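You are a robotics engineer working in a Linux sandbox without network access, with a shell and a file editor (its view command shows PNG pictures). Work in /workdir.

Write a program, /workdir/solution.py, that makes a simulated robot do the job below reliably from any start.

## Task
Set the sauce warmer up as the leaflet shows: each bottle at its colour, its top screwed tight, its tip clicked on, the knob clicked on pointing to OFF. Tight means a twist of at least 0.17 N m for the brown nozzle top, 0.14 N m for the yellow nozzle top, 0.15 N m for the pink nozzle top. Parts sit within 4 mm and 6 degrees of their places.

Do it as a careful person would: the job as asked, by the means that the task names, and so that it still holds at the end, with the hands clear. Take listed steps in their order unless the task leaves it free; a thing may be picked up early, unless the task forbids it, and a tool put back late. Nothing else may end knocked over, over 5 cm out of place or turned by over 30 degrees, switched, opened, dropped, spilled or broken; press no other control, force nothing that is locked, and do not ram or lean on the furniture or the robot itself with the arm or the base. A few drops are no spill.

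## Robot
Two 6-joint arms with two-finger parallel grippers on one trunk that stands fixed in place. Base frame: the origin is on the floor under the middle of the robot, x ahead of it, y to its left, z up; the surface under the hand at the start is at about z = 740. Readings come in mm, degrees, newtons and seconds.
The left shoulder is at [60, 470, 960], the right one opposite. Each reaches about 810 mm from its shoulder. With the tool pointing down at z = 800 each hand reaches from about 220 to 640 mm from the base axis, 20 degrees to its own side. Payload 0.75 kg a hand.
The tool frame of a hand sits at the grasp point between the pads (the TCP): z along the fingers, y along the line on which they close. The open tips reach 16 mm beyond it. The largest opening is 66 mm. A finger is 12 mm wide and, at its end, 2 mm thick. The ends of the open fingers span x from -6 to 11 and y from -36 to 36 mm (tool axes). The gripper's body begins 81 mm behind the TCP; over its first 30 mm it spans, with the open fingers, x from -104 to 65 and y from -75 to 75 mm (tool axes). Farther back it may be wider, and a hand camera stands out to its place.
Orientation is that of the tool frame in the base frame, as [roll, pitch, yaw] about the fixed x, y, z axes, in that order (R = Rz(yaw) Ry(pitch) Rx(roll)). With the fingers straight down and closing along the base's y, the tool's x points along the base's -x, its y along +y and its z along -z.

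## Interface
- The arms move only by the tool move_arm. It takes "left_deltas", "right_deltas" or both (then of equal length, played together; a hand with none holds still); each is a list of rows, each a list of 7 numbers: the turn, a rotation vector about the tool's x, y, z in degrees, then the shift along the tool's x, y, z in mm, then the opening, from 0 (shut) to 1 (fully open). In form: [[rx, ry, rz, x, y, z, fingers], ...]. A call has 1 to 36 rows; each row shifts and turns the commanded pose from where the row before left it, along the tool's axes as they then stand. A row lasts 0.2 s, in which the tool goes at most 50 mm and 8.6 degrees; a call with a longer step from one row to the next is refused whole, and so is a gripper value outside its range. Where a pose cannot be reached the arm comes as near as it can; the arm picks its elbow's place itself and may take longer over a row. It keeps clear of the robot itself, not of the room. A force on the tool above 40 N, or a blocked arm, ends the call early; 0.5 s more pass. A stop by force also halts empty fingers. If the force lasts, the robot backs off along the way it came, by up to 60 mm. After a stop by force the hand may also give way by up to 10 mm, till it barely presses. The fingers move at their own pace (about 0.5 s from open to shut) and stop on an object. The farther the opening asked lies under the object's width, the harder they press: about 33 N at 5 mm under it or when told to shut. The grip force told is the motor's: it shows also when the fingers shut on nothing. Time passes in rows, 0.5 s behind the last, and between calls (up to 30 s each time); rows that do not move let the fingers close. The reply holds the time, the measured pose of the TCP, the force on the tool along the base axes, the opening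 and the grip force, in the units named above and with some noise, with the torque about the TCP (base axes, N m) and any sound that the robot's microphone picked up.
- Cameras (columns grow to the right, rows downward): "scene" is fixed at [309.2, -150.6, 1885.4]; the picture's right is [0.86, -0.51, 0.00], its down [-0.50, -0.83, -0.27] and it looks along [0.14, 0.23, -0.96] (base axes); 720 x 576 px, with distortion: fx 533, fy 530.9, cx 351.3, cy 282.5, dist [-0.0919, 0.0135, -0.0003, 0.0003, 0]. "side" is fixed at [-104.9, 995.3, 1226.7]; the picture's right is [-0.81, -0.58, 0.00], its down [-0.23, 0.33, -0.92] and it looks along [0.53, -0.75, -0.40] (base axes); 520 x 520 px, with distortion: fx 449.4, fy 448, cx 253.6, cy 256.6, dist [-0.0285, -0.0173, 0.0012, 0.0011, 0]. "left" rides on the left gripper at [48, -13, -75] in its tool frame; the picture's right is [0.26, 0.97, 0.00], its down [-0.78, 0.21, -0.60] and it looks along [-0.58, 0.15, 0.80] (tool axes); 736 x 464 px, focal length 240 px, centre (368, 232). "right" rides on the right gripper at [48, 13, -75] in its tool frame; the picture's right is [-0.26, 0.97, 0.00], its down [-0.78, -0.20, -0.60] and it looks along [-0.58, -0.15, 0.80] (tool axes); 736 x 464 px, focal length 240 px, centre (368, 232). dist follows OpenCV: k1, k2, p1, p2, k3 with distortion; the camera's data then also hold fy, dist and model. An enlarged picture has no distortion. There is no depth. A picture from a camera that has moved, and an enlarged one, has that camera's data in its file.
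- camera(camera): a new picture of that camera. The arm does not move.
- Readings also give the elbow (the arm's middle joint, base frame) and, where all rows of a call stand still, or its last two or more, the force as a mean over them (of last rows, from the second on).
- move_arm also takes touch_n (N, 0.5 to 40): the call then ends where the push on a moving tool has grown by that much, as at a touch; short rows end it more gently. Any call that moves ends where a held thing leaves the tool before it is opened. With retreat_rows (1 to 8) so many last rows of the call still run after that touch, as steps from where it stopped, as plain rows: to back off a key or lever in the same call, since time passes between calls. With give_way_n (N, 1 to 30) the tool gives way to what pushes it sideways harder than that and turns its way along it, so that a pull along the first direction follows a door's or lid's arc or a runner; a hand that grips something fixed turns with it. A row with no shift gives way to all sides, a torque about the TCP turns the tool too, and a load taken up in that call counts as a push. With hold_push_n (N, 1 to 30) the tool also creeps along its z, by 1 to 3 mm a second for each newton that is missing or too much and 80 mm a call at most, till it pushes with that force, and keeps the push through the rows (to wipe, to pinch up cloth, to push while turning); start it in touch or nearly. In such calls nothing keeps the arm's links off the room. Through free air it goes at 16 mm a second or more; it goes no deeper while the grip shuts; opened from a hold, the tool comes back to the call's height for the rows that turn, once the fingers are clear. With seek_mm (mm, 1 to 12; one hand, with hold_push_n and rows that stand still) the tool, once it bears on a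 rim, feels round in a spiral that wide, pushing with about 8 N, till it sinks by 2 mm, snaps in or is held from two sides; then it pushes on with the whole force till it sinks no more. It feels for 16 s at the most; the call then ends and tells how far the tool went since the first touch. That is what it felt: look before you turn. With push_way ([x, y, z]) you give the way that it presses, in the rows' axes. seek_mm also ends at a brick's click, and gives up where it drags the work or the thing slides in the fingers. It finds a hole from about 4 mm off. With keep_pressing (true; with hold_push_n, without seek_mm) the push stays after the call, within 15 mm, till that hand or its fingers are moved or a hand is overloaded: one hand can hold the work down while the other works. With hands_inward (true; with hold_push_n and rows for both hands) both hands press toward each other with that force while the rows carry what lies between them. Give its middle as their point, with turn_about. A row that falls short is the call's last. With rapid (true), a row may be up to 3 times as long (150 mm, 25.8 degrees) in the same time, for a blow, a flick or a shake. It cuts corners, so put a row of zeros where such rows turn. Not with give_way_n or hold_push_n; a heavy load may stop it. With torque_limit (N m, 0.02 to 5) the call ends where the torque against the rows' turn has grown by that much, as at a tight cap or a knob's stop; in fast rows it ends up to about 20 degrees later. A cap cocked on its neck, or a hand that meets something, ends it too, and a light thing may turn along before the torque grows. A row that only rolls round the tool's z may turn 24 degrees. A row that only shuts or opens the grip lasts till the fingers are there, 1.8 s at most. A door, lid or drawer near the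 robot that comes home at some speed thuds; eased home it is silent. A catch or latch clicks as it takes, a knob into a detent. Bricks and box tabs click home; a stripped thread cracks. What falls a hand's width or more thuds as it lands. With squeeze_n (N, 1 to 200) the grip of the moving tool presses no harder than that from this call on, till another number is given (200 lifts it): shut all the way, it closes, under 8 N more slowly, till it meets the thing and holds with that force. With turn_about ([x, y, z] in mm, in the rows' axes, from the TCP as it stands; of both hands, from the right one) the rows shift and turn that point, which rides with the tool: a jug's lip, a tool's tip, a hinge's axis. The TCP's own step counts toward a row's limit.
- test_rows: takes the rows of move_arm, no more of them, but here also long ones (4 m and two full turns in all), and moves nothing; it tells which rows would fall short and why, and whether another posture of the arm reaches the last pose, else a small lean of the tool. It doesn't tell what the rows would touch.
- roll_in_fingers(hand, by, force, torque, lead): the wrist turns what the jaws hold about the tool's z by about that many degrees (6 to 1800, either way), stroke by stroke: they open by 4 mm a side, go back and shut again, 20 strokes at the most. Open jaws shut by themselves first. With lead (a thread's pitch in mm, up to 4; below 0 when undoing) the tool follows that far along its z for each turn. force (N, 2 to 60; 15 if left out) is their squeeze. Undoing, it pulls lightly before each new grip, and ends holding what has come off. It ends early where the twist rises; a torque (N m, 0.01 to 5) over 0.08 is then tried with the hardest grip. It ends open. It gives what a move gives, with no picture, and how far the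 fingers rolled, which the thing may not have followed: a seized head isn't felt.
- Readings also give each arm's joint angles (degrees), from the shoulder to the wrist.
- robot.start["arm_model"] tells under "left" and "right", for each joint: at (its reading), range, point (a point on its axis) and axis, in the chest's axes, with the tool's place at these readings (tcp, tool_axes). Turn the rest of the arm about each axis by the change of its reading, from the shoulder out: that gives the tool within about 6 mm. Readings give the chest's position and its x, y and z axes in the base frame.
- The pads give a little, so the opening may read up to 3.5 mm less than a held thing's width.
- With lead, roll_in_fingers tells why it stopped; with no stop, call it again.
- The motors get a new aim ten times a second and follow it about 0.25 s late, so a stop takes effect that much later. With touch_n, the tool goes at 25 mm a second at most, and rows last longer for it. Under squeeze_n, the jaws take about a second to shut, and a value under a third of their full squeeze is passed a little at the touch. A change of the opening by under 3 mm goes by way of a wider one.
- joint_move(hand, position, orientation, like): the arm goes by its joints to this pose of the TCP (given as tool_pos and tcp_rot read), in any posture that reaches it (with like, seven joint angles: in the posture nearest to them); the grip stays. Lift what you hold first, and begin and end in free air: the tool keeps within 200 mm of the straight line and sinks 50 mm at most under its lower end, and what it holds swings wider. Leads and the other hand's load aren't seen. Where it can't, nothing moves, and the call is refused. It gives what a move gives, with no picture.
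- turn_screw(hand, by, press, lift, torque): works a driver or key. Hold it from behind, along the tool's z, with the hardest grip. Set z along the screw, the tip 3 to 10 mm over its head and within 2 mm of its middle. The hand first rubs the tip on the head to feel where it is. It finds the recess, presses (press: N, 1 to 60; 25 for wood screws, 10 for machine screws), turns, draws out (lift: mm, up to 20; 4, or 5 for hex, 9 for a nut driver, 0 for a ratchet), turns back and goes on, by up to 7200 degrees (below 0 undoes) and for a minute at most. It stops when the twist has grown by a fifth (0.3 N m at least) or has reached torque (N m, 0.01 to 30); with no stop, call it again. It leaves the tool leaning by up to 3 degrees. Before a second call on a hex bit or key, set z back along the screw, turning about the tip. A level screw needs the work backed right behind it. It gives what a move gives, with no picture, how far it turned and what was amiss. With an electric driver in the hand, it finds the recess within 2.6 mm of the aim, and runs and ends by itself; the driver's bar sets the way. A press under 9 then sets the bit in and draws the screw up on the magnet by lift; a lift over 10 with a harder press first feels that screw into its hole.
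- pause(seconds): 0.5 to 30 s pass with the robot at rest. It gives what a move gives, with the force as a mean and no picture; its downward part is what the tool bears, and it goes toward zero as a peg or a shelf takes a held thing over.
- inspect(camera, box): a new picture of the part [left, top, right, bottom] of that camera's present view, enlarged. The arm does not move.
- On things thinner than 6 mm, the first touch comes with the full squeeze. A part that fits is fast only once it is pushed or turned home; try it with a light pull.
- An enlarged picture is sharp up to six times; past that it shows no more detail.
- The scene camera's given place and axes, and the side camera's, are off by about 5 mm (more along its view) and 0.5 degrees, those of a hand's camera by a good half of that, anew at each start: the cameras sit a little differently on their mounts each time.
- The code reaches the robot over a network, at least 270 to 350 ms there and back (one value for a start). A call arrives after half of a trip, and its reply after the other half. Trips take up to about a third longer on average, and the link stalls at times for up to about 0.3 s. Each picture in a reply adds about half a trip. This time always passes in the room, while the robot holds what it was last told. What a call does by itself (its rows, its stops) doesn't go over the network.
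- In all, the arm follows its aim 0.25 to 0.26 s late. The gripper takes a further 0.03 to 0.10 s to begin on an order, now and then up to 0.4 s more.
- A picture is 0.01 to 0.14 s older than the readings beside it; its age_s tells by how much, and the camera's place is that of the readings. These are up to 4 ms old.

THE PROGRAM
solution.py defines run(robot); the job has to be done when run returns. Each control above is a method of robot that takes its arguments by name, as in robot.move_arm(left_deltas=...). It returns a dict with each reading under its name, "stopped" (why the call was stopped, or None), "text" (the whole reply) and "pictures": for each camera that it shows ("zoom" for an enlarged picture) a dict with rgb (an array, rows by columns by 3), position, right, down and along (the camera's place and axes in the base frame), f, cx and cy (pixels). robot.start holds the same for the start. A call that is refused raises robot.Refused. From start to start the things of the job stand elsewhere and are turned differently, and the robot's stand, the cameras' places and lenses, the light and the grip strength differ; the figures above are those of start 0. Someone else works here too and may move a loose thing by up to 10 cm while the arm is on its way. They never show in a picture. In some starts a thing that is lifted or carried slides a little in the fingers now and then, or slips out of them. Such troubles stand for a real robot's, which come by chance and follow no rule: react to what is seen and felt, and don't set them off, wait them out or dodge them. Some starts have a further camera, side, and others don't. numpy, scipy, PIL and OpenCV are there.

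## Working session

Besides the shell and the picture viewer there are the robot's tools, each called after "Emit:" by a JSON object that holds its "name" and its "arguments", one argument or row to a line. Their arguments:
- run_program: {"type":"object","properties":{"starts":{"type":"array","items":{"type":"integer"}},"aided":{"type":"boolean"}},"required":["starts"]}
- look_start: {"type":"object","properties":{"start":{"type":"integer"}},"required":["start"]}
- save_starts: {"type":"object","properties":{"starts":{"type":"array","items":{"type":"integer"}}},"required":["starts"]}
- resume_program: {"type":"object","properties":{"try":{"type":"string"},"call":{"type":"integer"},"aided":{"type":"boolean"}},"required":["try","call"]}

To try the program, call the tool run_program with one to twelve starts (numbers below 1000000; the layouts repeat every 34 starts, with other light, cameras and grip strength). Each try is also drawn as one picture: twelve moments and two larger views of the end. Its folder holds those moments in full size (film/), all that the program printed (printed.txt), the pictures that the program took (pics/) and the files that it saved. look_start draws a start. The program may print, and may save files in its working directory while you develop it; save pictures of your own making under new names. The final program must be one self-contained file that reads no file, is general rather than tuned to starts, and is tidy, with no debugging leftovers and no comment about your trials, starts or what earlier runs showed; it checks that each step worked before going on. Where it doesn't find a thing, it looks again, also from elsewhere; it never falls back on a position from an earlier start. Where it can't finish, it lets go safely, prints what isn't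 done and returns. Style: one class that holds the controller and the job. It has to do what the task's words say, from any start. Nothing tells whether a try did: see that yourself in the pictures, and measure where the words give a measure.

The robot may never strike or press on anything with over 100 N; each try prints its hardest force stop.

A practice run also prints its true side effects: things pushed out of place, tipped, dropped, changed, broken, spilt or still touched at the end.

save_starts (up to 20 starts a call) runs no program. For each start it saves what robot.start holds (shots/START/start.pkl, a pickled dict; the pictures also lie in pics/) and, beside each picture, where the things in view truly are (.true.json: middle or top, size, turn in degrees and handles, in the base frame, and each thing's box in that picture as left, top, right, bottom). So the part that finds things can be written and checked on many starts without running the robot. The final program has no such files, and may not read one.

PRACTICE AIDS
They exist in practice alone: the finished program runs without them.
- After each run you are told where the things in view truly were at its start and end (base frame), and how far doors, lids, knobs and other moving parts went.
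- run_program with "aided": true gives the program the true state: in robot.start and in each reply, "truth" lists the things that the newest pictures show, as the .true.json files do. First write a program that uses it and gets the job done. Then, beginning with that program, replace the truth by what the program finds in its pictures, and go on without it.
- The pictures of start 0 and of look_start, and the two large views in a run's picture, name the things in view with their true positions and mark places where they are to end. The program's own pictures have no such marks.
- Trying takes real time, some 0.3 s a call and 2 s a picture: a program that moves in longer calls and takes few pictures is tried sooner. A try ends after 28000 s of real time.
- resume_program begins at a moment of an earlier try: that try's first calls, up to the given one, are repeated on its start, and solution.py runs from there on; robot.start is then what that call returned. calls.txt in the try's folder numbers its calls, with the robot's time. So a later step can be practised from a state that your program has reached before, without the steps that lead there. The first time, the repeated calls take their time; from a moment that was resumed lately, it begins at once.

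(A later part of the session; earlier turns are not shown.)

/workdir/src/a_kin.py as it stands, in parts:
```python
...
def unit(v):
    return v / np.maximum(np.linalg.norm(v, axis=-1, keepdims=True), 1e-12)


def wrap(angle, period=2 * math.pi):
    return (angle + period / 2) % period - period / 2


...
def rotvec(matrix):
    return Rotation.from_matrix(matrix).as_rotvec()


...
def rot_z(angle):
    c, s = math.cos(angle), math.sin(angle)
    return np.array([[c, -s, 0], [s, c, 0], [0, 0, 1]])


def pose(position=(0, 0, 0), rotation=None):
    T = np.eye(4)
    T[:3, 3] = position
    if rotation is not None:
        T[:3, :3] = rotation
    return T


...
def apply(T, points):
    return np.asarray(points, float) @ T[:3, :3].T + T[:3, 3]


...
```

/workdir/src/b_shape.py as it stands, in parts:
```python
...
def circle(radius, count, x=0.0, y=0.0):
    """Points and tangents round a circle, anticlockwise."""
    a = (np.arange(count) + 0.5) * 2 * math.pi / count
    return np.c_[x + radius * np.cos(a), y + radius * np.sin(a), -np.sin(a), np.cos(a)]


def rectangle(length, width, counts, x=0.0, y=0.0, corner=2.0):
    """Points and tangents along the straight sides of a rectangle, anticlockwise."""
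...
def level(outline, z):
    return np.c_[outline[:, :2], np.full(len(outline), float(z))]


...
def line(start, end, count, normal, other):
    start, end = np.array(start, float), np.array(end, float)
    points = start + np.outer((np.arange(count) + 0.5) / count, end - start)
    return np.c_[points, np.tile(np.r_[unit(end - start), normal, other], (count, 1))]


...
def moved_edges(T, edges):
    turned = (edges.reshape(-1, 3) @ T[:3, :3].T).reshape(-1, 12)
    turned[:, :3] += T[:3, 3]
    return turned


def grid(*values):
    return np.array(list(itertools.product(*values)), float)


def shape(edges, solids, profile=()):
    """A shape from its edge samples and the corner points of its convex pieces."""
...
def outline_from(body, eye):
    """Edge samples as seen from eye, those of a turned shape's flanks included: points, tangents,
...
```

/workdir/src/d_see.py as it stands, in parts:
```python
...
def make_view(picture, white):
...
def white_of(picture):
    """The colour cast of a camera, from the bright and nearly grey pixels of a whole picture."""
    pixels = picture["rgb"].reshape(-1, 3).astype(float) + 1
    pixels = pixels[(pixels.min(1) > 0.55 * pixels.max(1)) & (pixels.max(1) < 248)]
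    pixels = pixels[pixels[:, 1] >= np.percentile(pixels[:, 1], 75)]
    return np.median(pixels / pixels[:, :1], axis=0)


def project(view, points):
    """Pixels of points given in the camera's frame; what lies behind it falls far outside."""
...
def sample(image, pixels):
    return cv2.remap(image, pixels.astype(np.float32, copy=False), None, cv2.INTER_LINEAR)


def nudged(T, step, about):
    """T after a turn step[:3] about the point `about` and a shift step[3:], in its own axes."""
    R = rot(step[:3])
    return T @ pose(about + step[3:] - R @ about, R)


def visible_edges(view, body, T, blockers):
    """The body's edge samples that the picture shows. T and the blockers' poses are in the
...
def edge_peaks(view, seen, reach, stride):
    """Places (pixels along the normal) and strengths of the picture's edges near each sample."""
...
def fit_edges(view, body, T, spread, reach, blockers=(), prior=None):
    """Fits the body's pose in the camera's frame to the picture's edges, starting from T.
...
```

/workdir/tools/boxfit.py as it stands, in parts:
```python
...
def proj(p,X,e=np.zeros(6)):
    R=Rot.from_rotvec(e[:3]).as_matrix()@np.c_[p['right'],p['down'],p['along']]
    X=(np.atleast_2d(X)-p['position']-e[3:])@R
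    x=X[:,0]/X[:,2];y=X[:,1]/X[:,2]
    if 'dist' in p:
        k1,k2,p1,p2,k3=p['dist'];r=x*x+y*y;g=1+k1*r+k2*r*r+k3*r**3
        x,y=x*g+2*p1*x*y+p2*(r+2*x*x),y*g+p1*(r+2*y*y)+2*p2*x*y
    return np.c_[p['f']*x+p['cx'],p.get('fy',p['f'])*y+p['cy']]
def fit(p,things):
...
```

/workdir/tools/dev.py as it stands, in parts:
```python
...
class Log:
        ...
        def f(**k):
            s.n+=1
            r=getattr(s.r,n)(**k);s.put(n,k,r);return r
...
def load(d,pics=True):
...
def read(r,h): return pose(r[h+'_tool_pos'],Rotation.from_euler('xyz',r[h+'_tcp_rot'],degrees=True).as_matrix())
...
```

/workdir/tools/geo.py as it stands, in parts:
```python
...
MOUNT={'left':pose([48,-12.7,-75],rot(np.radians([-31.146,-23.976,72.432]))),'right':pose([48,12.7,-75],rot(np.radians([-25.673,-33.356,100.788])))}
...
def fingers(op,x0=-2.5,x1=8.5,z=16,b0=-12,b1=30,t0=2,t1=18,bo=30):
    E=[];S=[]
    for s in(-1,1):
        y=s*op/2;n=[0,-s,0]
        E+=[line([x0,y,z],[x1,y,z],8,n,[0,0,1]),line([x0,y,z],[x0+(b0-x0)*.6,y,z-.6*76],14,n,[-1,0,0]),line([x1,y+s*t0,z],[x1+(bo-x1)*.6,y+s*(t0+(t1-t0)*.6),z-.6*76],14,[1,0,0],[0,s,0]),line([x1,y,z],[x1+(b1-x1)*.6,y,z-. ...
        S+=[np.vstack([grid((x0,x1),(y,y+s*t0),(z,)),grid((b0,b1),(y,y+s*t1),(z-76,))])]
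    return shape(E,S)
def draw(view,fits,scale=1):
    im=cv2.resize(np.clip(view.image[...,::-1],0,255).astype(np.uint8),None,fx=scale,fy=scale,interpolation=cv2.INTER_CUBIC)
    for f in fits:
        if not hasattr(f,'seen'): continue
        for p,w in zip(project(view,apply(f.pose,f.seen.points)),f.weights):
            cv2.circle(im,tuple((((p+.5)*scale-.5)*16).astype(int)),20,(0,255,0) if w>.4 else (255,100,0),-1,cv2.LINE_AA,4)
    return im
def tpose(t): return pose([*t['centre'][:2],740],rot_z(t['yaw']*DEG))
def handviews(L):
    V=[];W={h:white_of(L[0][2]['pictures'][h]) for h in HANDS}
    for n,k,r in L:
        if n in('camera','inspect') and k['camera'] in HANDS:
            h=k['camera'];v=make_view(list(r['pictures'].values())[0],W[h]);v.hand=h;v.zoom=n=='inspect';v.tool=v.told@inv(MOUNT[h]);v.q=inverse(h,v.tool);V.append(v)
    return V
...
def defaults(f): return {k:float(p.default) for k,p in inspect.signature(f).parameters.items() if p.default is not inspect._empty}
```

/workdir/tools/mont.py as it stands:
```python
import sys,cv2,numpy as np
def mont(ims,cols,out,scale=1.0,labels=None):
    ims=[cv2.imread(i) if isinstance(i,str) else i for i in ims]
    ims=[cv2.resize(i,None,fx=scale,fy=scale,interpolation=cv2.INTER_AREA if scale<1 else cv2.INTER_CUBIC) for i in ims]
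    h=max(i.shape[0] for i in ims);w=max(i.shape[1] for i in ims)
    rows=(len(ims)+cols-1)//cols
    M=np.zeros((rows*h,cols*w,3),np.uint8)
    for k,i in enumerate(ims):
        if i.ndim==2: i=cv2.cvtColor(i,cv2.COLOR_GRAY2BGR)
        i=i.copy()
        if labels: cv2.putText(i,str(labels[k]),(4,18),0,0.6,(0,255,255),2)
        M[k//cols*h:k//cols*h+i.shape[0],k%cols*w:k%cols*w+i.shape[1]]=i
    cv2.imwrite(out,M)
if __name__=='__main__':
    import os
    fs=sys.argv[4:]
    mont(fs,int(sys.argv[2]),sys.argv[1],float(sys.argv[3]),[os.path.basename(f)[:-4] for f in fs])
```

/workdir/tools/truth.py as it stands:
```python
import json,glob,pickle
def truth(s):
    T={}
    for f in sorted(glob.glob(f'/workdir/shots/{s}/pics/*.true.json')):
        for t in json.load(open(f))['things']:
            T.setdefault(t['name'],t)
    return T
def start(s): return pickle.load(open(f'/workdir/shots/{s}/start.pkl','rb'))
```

```bash
cd /workdir; cat >> tools/geo.py <<'E'
def dimsfit(build,D,items,widths,fixed=(),bl=lambda v:()):
    """items: view,T,prior,spread"""
    keys=[k for k in D if k not in fixed];N=len(keys)
    for wd in widths:
        body=build(**D);pert=[build(**{**D,k:D[k]+.001}) for k in keys];A=np.eye(N)*.3;b=np.zeros(N);keep=[]
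        for it in items:
            u,T=it.view,it.T;s=visible_edges(u,body,T,bl(u))
            if len(s.points)<12: it.sup=0;continue
            pl,st=edge_peaks(u,s,2.5*wd+2,1);lk=st*np.exp(-.5*(pl/wd)**2);j=lk.argmax(1);rows=np.arange(len(j))
            off=lambda X:np.sum((project(u,X)-s.pixels)*s.normals,1);n0=len(outline_from(body,inv(T)[:3,3])[0])
            Qs=[outline_from(p,inv(T)[:3,3])[0] for p in pert]
            J=np.stack([off(apply(T,Q[s.index]))*1e3 if len(Q)==n0 else rows*0. for Q in Qs]+[off(apply(nudged(T,e,np.zeros(3)),s.points))*1e4 for e in np.eye(6)*1e-4],1)
            w=lk[rows,j];H=J.T@(J*w[:,None]);g=J.T@(w*pl[rows,j]);bk=inv(T)@it.prior
            H[N:,N:]+=np.diag(it.spread**-2.);g[N:]+=np.r_[rotvec(bk[:3,:3]),bk[:3,3]]/it.spread**2
            Hc=np.linalg.inv(H[N:,N:]);A+=H[:N,:N]-H[:N,N:]@Hc@H[N:,:N];b+=g[:N]-H[:N,N:]@Hc@g[N:];keep.append((it,Hc,H[N:,:N],g[N:]));it.sup=w.mean();it.seen=s;it.weights=w
        x=np.linalg.solve(A,b)
        for k,a in zip(keys,x): D[k]+=a
        for it,Hc,Hn,g in keep: it.T=it.pose=nudged(it.T,Hc@(g-Hn@x),np.zeros(3))
    print({k:round(float(v),2) for k,v in D.items()},'sup %.2f min %.2f'%(np.mean([i.sup for i in items]),min(i.sup for i in items)))
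    return D
E
cat > tools/f1.py <<'E'
from geo import *
M={('005_start0','left'):[-0.24,0.09,0.1,-2.0,-2.2,1.6],('005_start0','right'):[-0.25,-0.08,-0.08,3.0,0.6,2.2],('005_start24','left'):[-0.35,-0.16,-0.16,1.6,-3.8,0],('005_start24','right'):[0.02,0,-0.01,2.8,4.9,-0.5]}
items=[]
for run in ('005_start0','005_start24'):
    V=handviews(load('runs/'+run))
    for h in HANDS:
        W=[v for v in V if v.hand==h and not v.zoom];v=W[0];v.image=np.mean([w.image for w in W],0);x=np.array(M[run,h])
        P=inv(MOUNT[h]@pose(x[3:],rot(x[:3]*DEG)));items.append(SimpleNamespace(view=v,T=P,prior=P,spread=np.r_[[.1*DEG]*3,.3,.3,.8]))
    del V,W
D=dimsfit(fingers,{'op':66.,**defaults(fingers)},items,[5,4,3,2,2,1.5,1,1,1,1])
for it in items: print((inv(it.prior)@it.T)[:3,3],np.degrees(rotvec((inv(it.prior)@it.T)[:3,:3])))
ims=[draw(i.view,[i]) for i in items[:2]]
from truth import *
F=fingers(**D);R=[]
for s in range(34):
    d=start(s)
    for h in HANDS:
        p=d['pictures'][h];v=make_view(p,white_of(p));f=fit_edges(v,F,inv(MOUNT[h]),np.r_[[.3*DEG]*3,4,4,4],8)
        R.append(np.r_[f.support,(MOUNT[h]@f.pose)[:3,3]])
R=np.array(R);print(np.sort(R[:,0]));R=R[R[:,0]>.6];print(R.mean(0),R.std(0))
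# stand, wall and gripper overlay
import boxfit
for s in (11,19,24,30):
    d=start(s);p=d['pictures']['scene'];e,n,m=boxfit.fit(p,[t for t in json.load(open(f'shots/{s}/pics/000_scene.true.json'))['things'] if t['name'].split()[-1] in('top','cap','bottle','knob','plate')])
    im=np.ascontiguousarray(((p['rgb'][...,::-1]/255)**.55*255).astype(np.uint8))
    def pts(X,c):
        for u in boxfit.proj(p,X,e): cv2.circle(im,tuple(u.astype(int)),1,c,-1)
    pts(grid([215],range(-600,700,30),[833]),(0,255,0));pts(grid([235,800],range(-600,900,30),[740]),(255,0,0))
    for h in HANDS:
        pts(apply(read(d,h),np.vstack([level(rectangle(169,150,(10,10),-19.5),-81)])),(0,255,255))
    ims.append(im)
mont(ims[2:]+ims[:2],2,'view/a.png',1)
E
python3 tools/f1.py
```

```text
{'op': 68.01, 'x0': -2.29, 'x1': 8.04, 'z': 17.62, 'b0': -18.94, 'b1': 28.4, 't0': -0.27, 't1': 27.12, 'bo': 25.4} sup 0.66 min 0.63
[-0.09  0.09  1.06] [-0.02  0.    0.03]
[-0.15  0.16  0.3 ] [-0.01  0.04 -0.02]
[0.14 0.29 1.11] [ 0.03 -0.01 -0.01]
[ 0.11  0.02 -2.52] [ 0.04 -0.04 -0.03]
[0.4  0.42 0.43 0.44 0.44 0.46 0.47 0.47 0.48 0.49 0.51 0.51 0.52 0.53 0.54 0.55 0.55 0.55 0.55 0.56 0.56 0.57 0.57 0.57 0.58 0.58 0.59 0.59 0.6  0.6  0.61 0.61 0.61 0.61 0.61 0.62 0.62 0.62 0.62
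 0.62 0.62 0.63 0.63 0.63 0.63 0.65 0.65 0.65 0.65 0.65 0.65 0.66 0.66 0.66 0.66 0.67 0.67 0.67 0.67 0.67 0.68 0.68 0.69 0.69 0.69 0.7  0.7  0.7 ]
[ 0.65  0.19 -0.61  0.36] [0.03 2.32 1.87 2.38]
```

View /workdir/view/a.png

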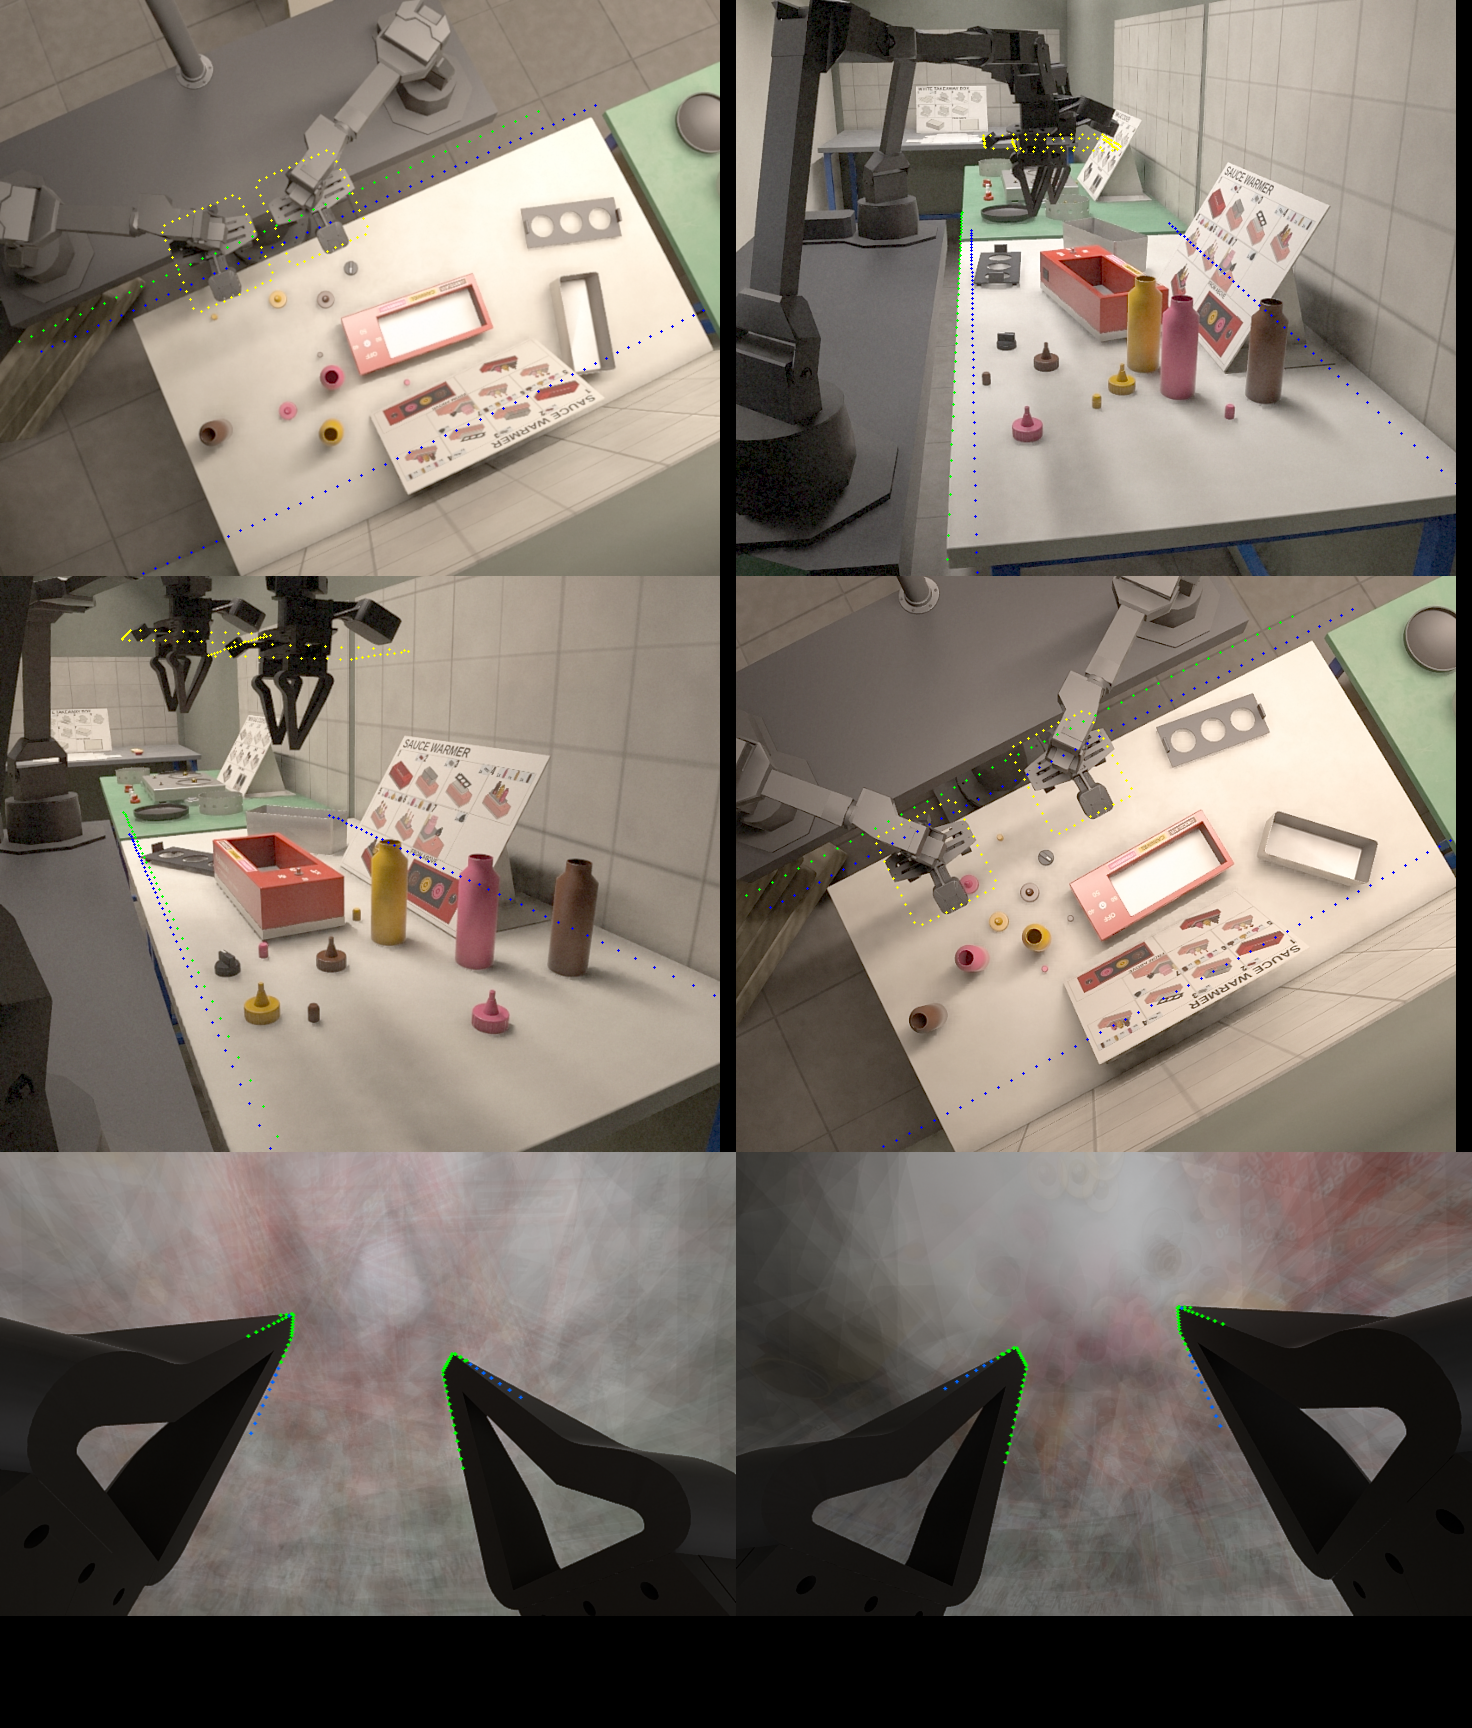

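```bash
cd /workdir; cat >> tools/geo.py <<'E'
def fingers(op=66,x0=-2.3,x1=8.0,z=17,y0=1,b0=-8,c0=1,b1=22,c1=1,t0=2.5,xo=8,t1=16,bo=22):
    E=[];S=[]
    for s in(-1,1):
        y=s*op/2;n=[0,-s,0]
        E+=[line([x0,y+s*y0,z],[x1,y+s*y0,z],10,n,[0,0,1]),line([x0,y+s*y0,z],[b0,y+s*c0,-35],16,n,[-1,0,0]),line([xo,y+s*t0,z],[bo,y+s*t1,-35],16,[1,0,0],[0,s,0]),line([x1,y+s*y0,z],[b1,y+s*c1,-35],8,n,[1,0,0])]
        S+=[np.vstack([grid((x0+1,x1-1),(y+s*(y0+.2),y+s*(y0+.5)),(z-1,)),grid((-7,25),(y+s*4,y+s*16),(-60,))])]
    return shape(E,S)
E
cat > tools/f1.py <<'E'
from geo import *
M={('005_start0','left'):[-0.24,0.09,0.1,-2.0,-2.2,1.6],('005_start0','right'):[-0.25,-0.08,-0.08,3.0,0.6,2.2],('005_start24','left'):[-0.35,-0.16,-0.16,1.6,-3.8,0],('005_start24','right'):[0.02,0,-0.01,2.8,4.9,-0.5]}
PT=[{-1:[(233,81),(229,143),(47,499),(0,190),(0,100)],1:[(632,180),(607,227),(665,499),(849,345),(849,293)]},{-1:[(200,165),(227,212),(165,499),(0,302),(0,257)],1:[(604,62),(609,124),(807,499),(849,155),(849,71)]},
{-1:[(218,93),(215,150),(27,499),(0,195),(0,115)],1:[(612,189),(590,233),(640,499),(849,370),(849,316)]},{-1:[(199,154),(224,202),(157,499),(0,290),(0,247)],1:[(603,50),(607,110),(812,499),(849,128),(849,50)]}]
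items=[];LV=[];DD,BV=pickle.load(open('view/bundle.pkl','rb'));k=0
for run in ('005_start0','005_start24'):
    V=[v for v in handviews(load('runs/'+run)) if not v.zoom]
    for v in V: v.C=BV[k]['C'];k+=1
    if run.endswith('t0'): LV=[SimpleNamespace(**vars(v)) for v in V[:24]]
    for h in HANDS:
        W=[v for v in V if v.hand==h];v=W[0];v.image=np.mean([w.image for w in W],0);x=np.array(M[run,h])
        P=inv(MOUNT[h]@pose(x[3:],rot(x[:3]*DEG)));items.append(SimpleNamespace(view=v,T=P,prior=P,spread=np.r_[[.1*DEG]*3,.3,.6,1.]))
    del V,W
D=defaults(fingers);D.pop('op');K=list(D)
def res(x):
    d=SimpleNamespace(**dict(zip(K,x)));out=[]
    for i,(it,P) in enumerate(zip(items,PT)):
        e=x[len(K)+3*i:][:3];T=it.prior@pose(e);out+=list(e/[.5,1,1.5]);it.T=T
        for s,Q in P.items():
            Q=np.array(Q)/2.5+[199.7,129.7];pr=lambda a,b,c:project(it.view,apply(T,[a,s*(33+b),c]))
            A,Bq=pr(d.x1,d.y0,d.z),pr(d.x0,d.y0,d.z);out+=[*(A-Q[0]),*(Bq-Q[1])]
            for a,b,q in((Bq,pr(d.b0,d.c0,-35),Q[2]),(A,pr(d.b1,d.c1,-35),Q[3]),(pr(d.xo,d.t0,d.z),pr(d.bo,d.t1,-35),Q[4])):
                u=unit(b-a);out.append(u[0]*(q-a)[1]-u[1]*(q-a)[0])
    return np.r_[out,d.xo-d.x1,d.t0-d.y0-1.5]
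r=least_squares(res,np.r_[list(D.values()),np.zeros(12)]);D=dict(zip(K,r.x));print({k:round(float(v),1) for k,v in D.items()},r.x[len(K):],r.fun.std())
D=dimsfit(fingers,D,items,[1.5,1,1,1,1])
from truth import *
F=fingers(**D);R=[]
for s in range(34):
    d=start(s)
    for h in HANDS:
        p=d['pictures'][h];v=make_view(p,white_of(p));f=fit_edges(v,F,inv(MOUNT[h]),np.r_[[.3*DEG]*3,4,4,4],8)
        R.append(np.r_[f.support,(MOUNT[h]@f.pose)[:3,3]])
R=np.array(R);print(np.sort(R[:,0])[::4]);R=R[R[:,0]>.7];print(len(R),R.mean(0),R.std(0))
ims=[]
T=pose([721,179,873],rot_z(-90*DEG)@rot([59*DEG,0,0]))
for v in (LV[0],LV[1]):
    X,Y=np.meshgrid(np.arange(-230,230,.6),-np.arange(-180,180,.6));im=sample(v.image,project(v,apply(inv(v.C)@T,np.dstack([X,Y,X*0+18]))))
    ims.append(np.clip(im[...,::-1],0,255).astype(np.uint8))
mont(ims,2,'view/a.png');pickle.dump(LV,open('view/lv.pkl','wb'))
E
python3 tools/f1.py
```

```text
{'x0': -2.8, 'x1': 7.5, 'z': 17.6, 'y0': 1.2, 'b0': -21.7, 'c0': 6.5, 'b1': 17.9, 'c1': 7.0, 't0': 2.6, 'xo': 7.2, 't1': 20.9, 'bo': 20.2} [-0.21  0.29  1.1  -0.07  0.2   0.54  0.5   0.68  0.91 -0.22 -0.13 -2.54] 0.7720017854830059
{'x0': -2.02, 'x1': 8.79, 'z': 16.51, 'y0': 0.6, 'b0': -20.26, 'c0': 5.58, 'b1': 15.57, 'c1': 7.26, 't0': 2.83, 'xo': 7.86, 't1': 25.1, 'bo': 18.36} sup 0.97 min 0.95
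[0.42 0.61 0.83 0.88 0.89 0.89 0.9  0.9  0.91 0.91 0.91 0.92 0.92 0.93 0.94 0.94 0.95]
61 [ 0.91 -0.28 -0.47  0.58] [0.03 2.27 1.7  2.17]
```

View /workdir/view/a.png

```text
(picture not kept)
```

```bash
cd /workdir; cat > tools/f2.py <<'E'
from geo import *
def leaf(lean=61,y0=-96,z0=2,L=420,H=297,px=100,py=44,pl=158,pw=67):
    T=pose([0,y0,z0],rot([lean*DEG,0,0]))
    E=[rim(rectangle(L,H,(30,20),0,H/2),0,90,90),rim(rectangle(pl,pw,(24,12),px,py),0,90,90)]
    return shape([moved_edges(T,e) for e in E],[apply(T,grid((-210,210),(0,297),(0,-3)))])
LV=pickle.load(open('view/lv.pkl','rb'));items=[]
for v in LV:
    P=inv(v.C)@pose([721,179,740],rot_z(-90*DEG));items.append(SimpleNamespace(view=v,T=P,prior=P,spread=np.r_[.1*DEG,.1*DEG,.6*DEG,.6,.6,.3]))
dimsfit(leaf,defaults(leaf),items,[6,5,4,3,3,2,2,1.5,1,1],bl=lambda v:[(fingers(66),inv(MOUNT['left']),8)])
from truth import *
import boxfit,collections
S=collections.defaultdict(list)
for s in range(34):
    d=start(s)
    for c in ('scene','right'):
        p=d['pictures'][c];th=json.load(open(f'shots/{s}/pics/000_{c}.true.json'))['things']
        sm=[t for t in th if t['name'].split()[-1] in('top','cap','bottle','knob')]
        e,n,m=boxfit.fit(p,sm);v=make_view(p,white_of(p))
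        for t in th:
            k=t['name'].split()[-1]
            if 'box' not in t: continue
            P={'top':level(circle(13,8),14),'cap':level(circle(1.5,4),11),'bottle':np.vstack([level(circle(12,4),z) for z in(30,70,110)]),'knob':level(circle(11,8),10),'housing':grid((95,140),(-45,45),(84,)),'plate':grid((-36,36,100),(-36,36),(12,))}.get(k)
            if P is None: continue
            col=sample(v.image,(boxfit.proj(p,apply(tpose(t),P),e)-.5)[None])[0]
            S[(t['name'].split()[0][:2]+k,c)].append(np.median(col,0))
for k in sorted(S):
    A=np.array(S[k]);A=A[A.max(1)>5];h=cv2.cvtColor(A[None].astype(np.float32),cv2.COLOR_RGB2HSV)[0]
    f=lambda x:np.percentile(x,[3,15,50,85,97])
    print(k,len(A),'hue',f(wrap(h[:,0],360)).round().astype(int),'sat',f(h[:,1]),'val',f(h[:,2]).astype(int))
E
python3 tools/f2.py
```

```text
{'lean': 60.11, 'y0': -95.87, 'z0': 4.72, 'L': 421.02, 'H': 300.64, 'px': 100.95, 'py': 41.85, 'pl': 159.82, 'pw': 61.93} sup 0.89 min 0.81Traceback (most recent call last):
  File "/workdir/tools/f2.py", line 27, in <module>
    A=np.array(S[k]);A=A[A.max(1)>5];h=cv2.cvtColor(A[None].astype(np.float32),cv2.COLOR_RGB2HSV)[0]
                                       ~~~~~~~~~~~~^^^^^^^^^^^^^^^^^^^^^^^^^^^^^^^^^^^^^^^^^^^^^^
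cv2.error: OpenCV(4.12.0) /io/opencv/modules/imgproc/src/color.cpp:199: error: (-215:Assertion failed) !_src.empty() in function 'cvtColor'
```

```bash
cd /workdir; sed -i 's/^dimsfit/0 and dimsfit/; s/^    A=np.array(S\[k\]);A=A\[A.max(1)>5\];/    A=np.array(S[k]);A=A[A.max(1)>5]\n    if len(A)<5: continue\n    /' tools/f2.py; python3 tools/f2.py
```

```text
('boplate', 'scene') 34 hue [-140 -136 -128 -117  -81] sat [0.04 0.05 0.06 0.08 0.09] val [ 54  61  93 124 142]
('brbottle', 'right') 34 hue [15 17 18 20 25] sat [0.27 0.48 0.52 0.56 0.6 ] val [33 53 63 73 79]
('brbottle', 'scene') 34 hue [12 17 19 20 22] sat [0.26 0.47 0.53 0.6  0.63] val [19 32 51 61 69]
('brcap', 'right') 25 hue [-57   1  15  19  20] sat [0.05 0.12 0.41 0.52 0.57] val [ 47  61  75 117 194]
('brcap', 'scene') 30 hue [-70 -10  15  20  24] sat [0.04 0.12 0.39 0.54 0.6 ] val [ 25  35  63 125 176]
('brtop', 'right') 30 hue [-19   0  12  16  31] sat [0.07 0.12 0.28 0.43 0.49] val [ 41  66  86 113 179]
('brtop', 'scene') 34 hue [-82 -22   9  17  19] sat [0.05 0.07 0.23 0.5  0.57] val [ 51  66  81 135 173]
('pibottle', 'right') 34 hue [-19 -17 -16 -15 -13] sat [0.57 0.58 0.59 0.6  0.65] val [109 131 155 168 180]
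('pibottle', 'scene') 34 hue [-19 -17 -15 -11  -8] sat [0.53 0.57 0.6  0.63 0.87] val [ 40  59 120 150 167]
('picap', 'right') 25 hue [-48 -21 -18 -15 -11] sat [0.27 0.37 0.54 0.58 0.6 ] val [119 145 174 206 254]
('picap', 'scene') 30 hue [-26 -20 -18 -12 -11] sat [0.27 0.38 0.51 0.59 0.62] val [ 65  76 161 213 223]
('pitop', 'right') 33 hue [-21 -19 -18 -17 -17] sat [0.45 0.53 0.62 0.63 0.64] val [110 138 166 206 219]
('pitop', 'scene') 33 hue [-19 -19 -18 -17 -16] sat [0.4  0.53 0.59 0.62 0.66] val [ 93 116 148 172 190]
('thknob', 'right') 24 hue [-140 -133 -124  -92   73] sat [0.01 0.02 0.05 0.08 0.09] val [ 35  42  68  90 118]
('thknob', 'scene') 34 hue [-145 -134 -120   19   54] sat [0.01 0.03 0.05 0.08 0.13] val [ 18  25  60  91 106]
('wahousing', 'right') 33 hue [ 3  5 10 29 44] sat [0.07 0.12 0.38 0.72 0.77] val [ 16  21  62 126 203]
('wahousing', 'scene') 34 hue [-126   -8    2    4   10] sat [0.07 0.26 0.55 0.76 0.79] val [ 61  82 181 221 241]
('yebottle', 'right') 29 hue [23 36 39 41 67] sat [0.15 0.3  0.8  0.86 0.87] val [ 21  25 125 151 188]
('yebottle', 'scene') 34 hue [23 30 38 41 42] sat [0.78 0.83 0.87 0.94 1.  ] val [ 34  51  97 145 170]
('yecap', 'right') 29 hue [ 7 38 40 41 44] sat [0.25 0.42 0.76 0.84 0.9 ] val [ 98 151 180 226 265]
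('yecap', 'scene') 32 hue [34 36 39 41 41] sat [0.36 0.52 0.75 0.84 0.86] val [ 69  87 148 184 204]
('yetop', 'right') 34 hue [35 37 41 42 44] sat [0.35 0.53 0.78 0.89 0.93] val [131 153 185 216 244]
('yetop', 'scene') 34 hue [31 36 40 41 42] sat [0.23 0.44 0.8  0.89 0.93] val [109 132 158 195 228]
```

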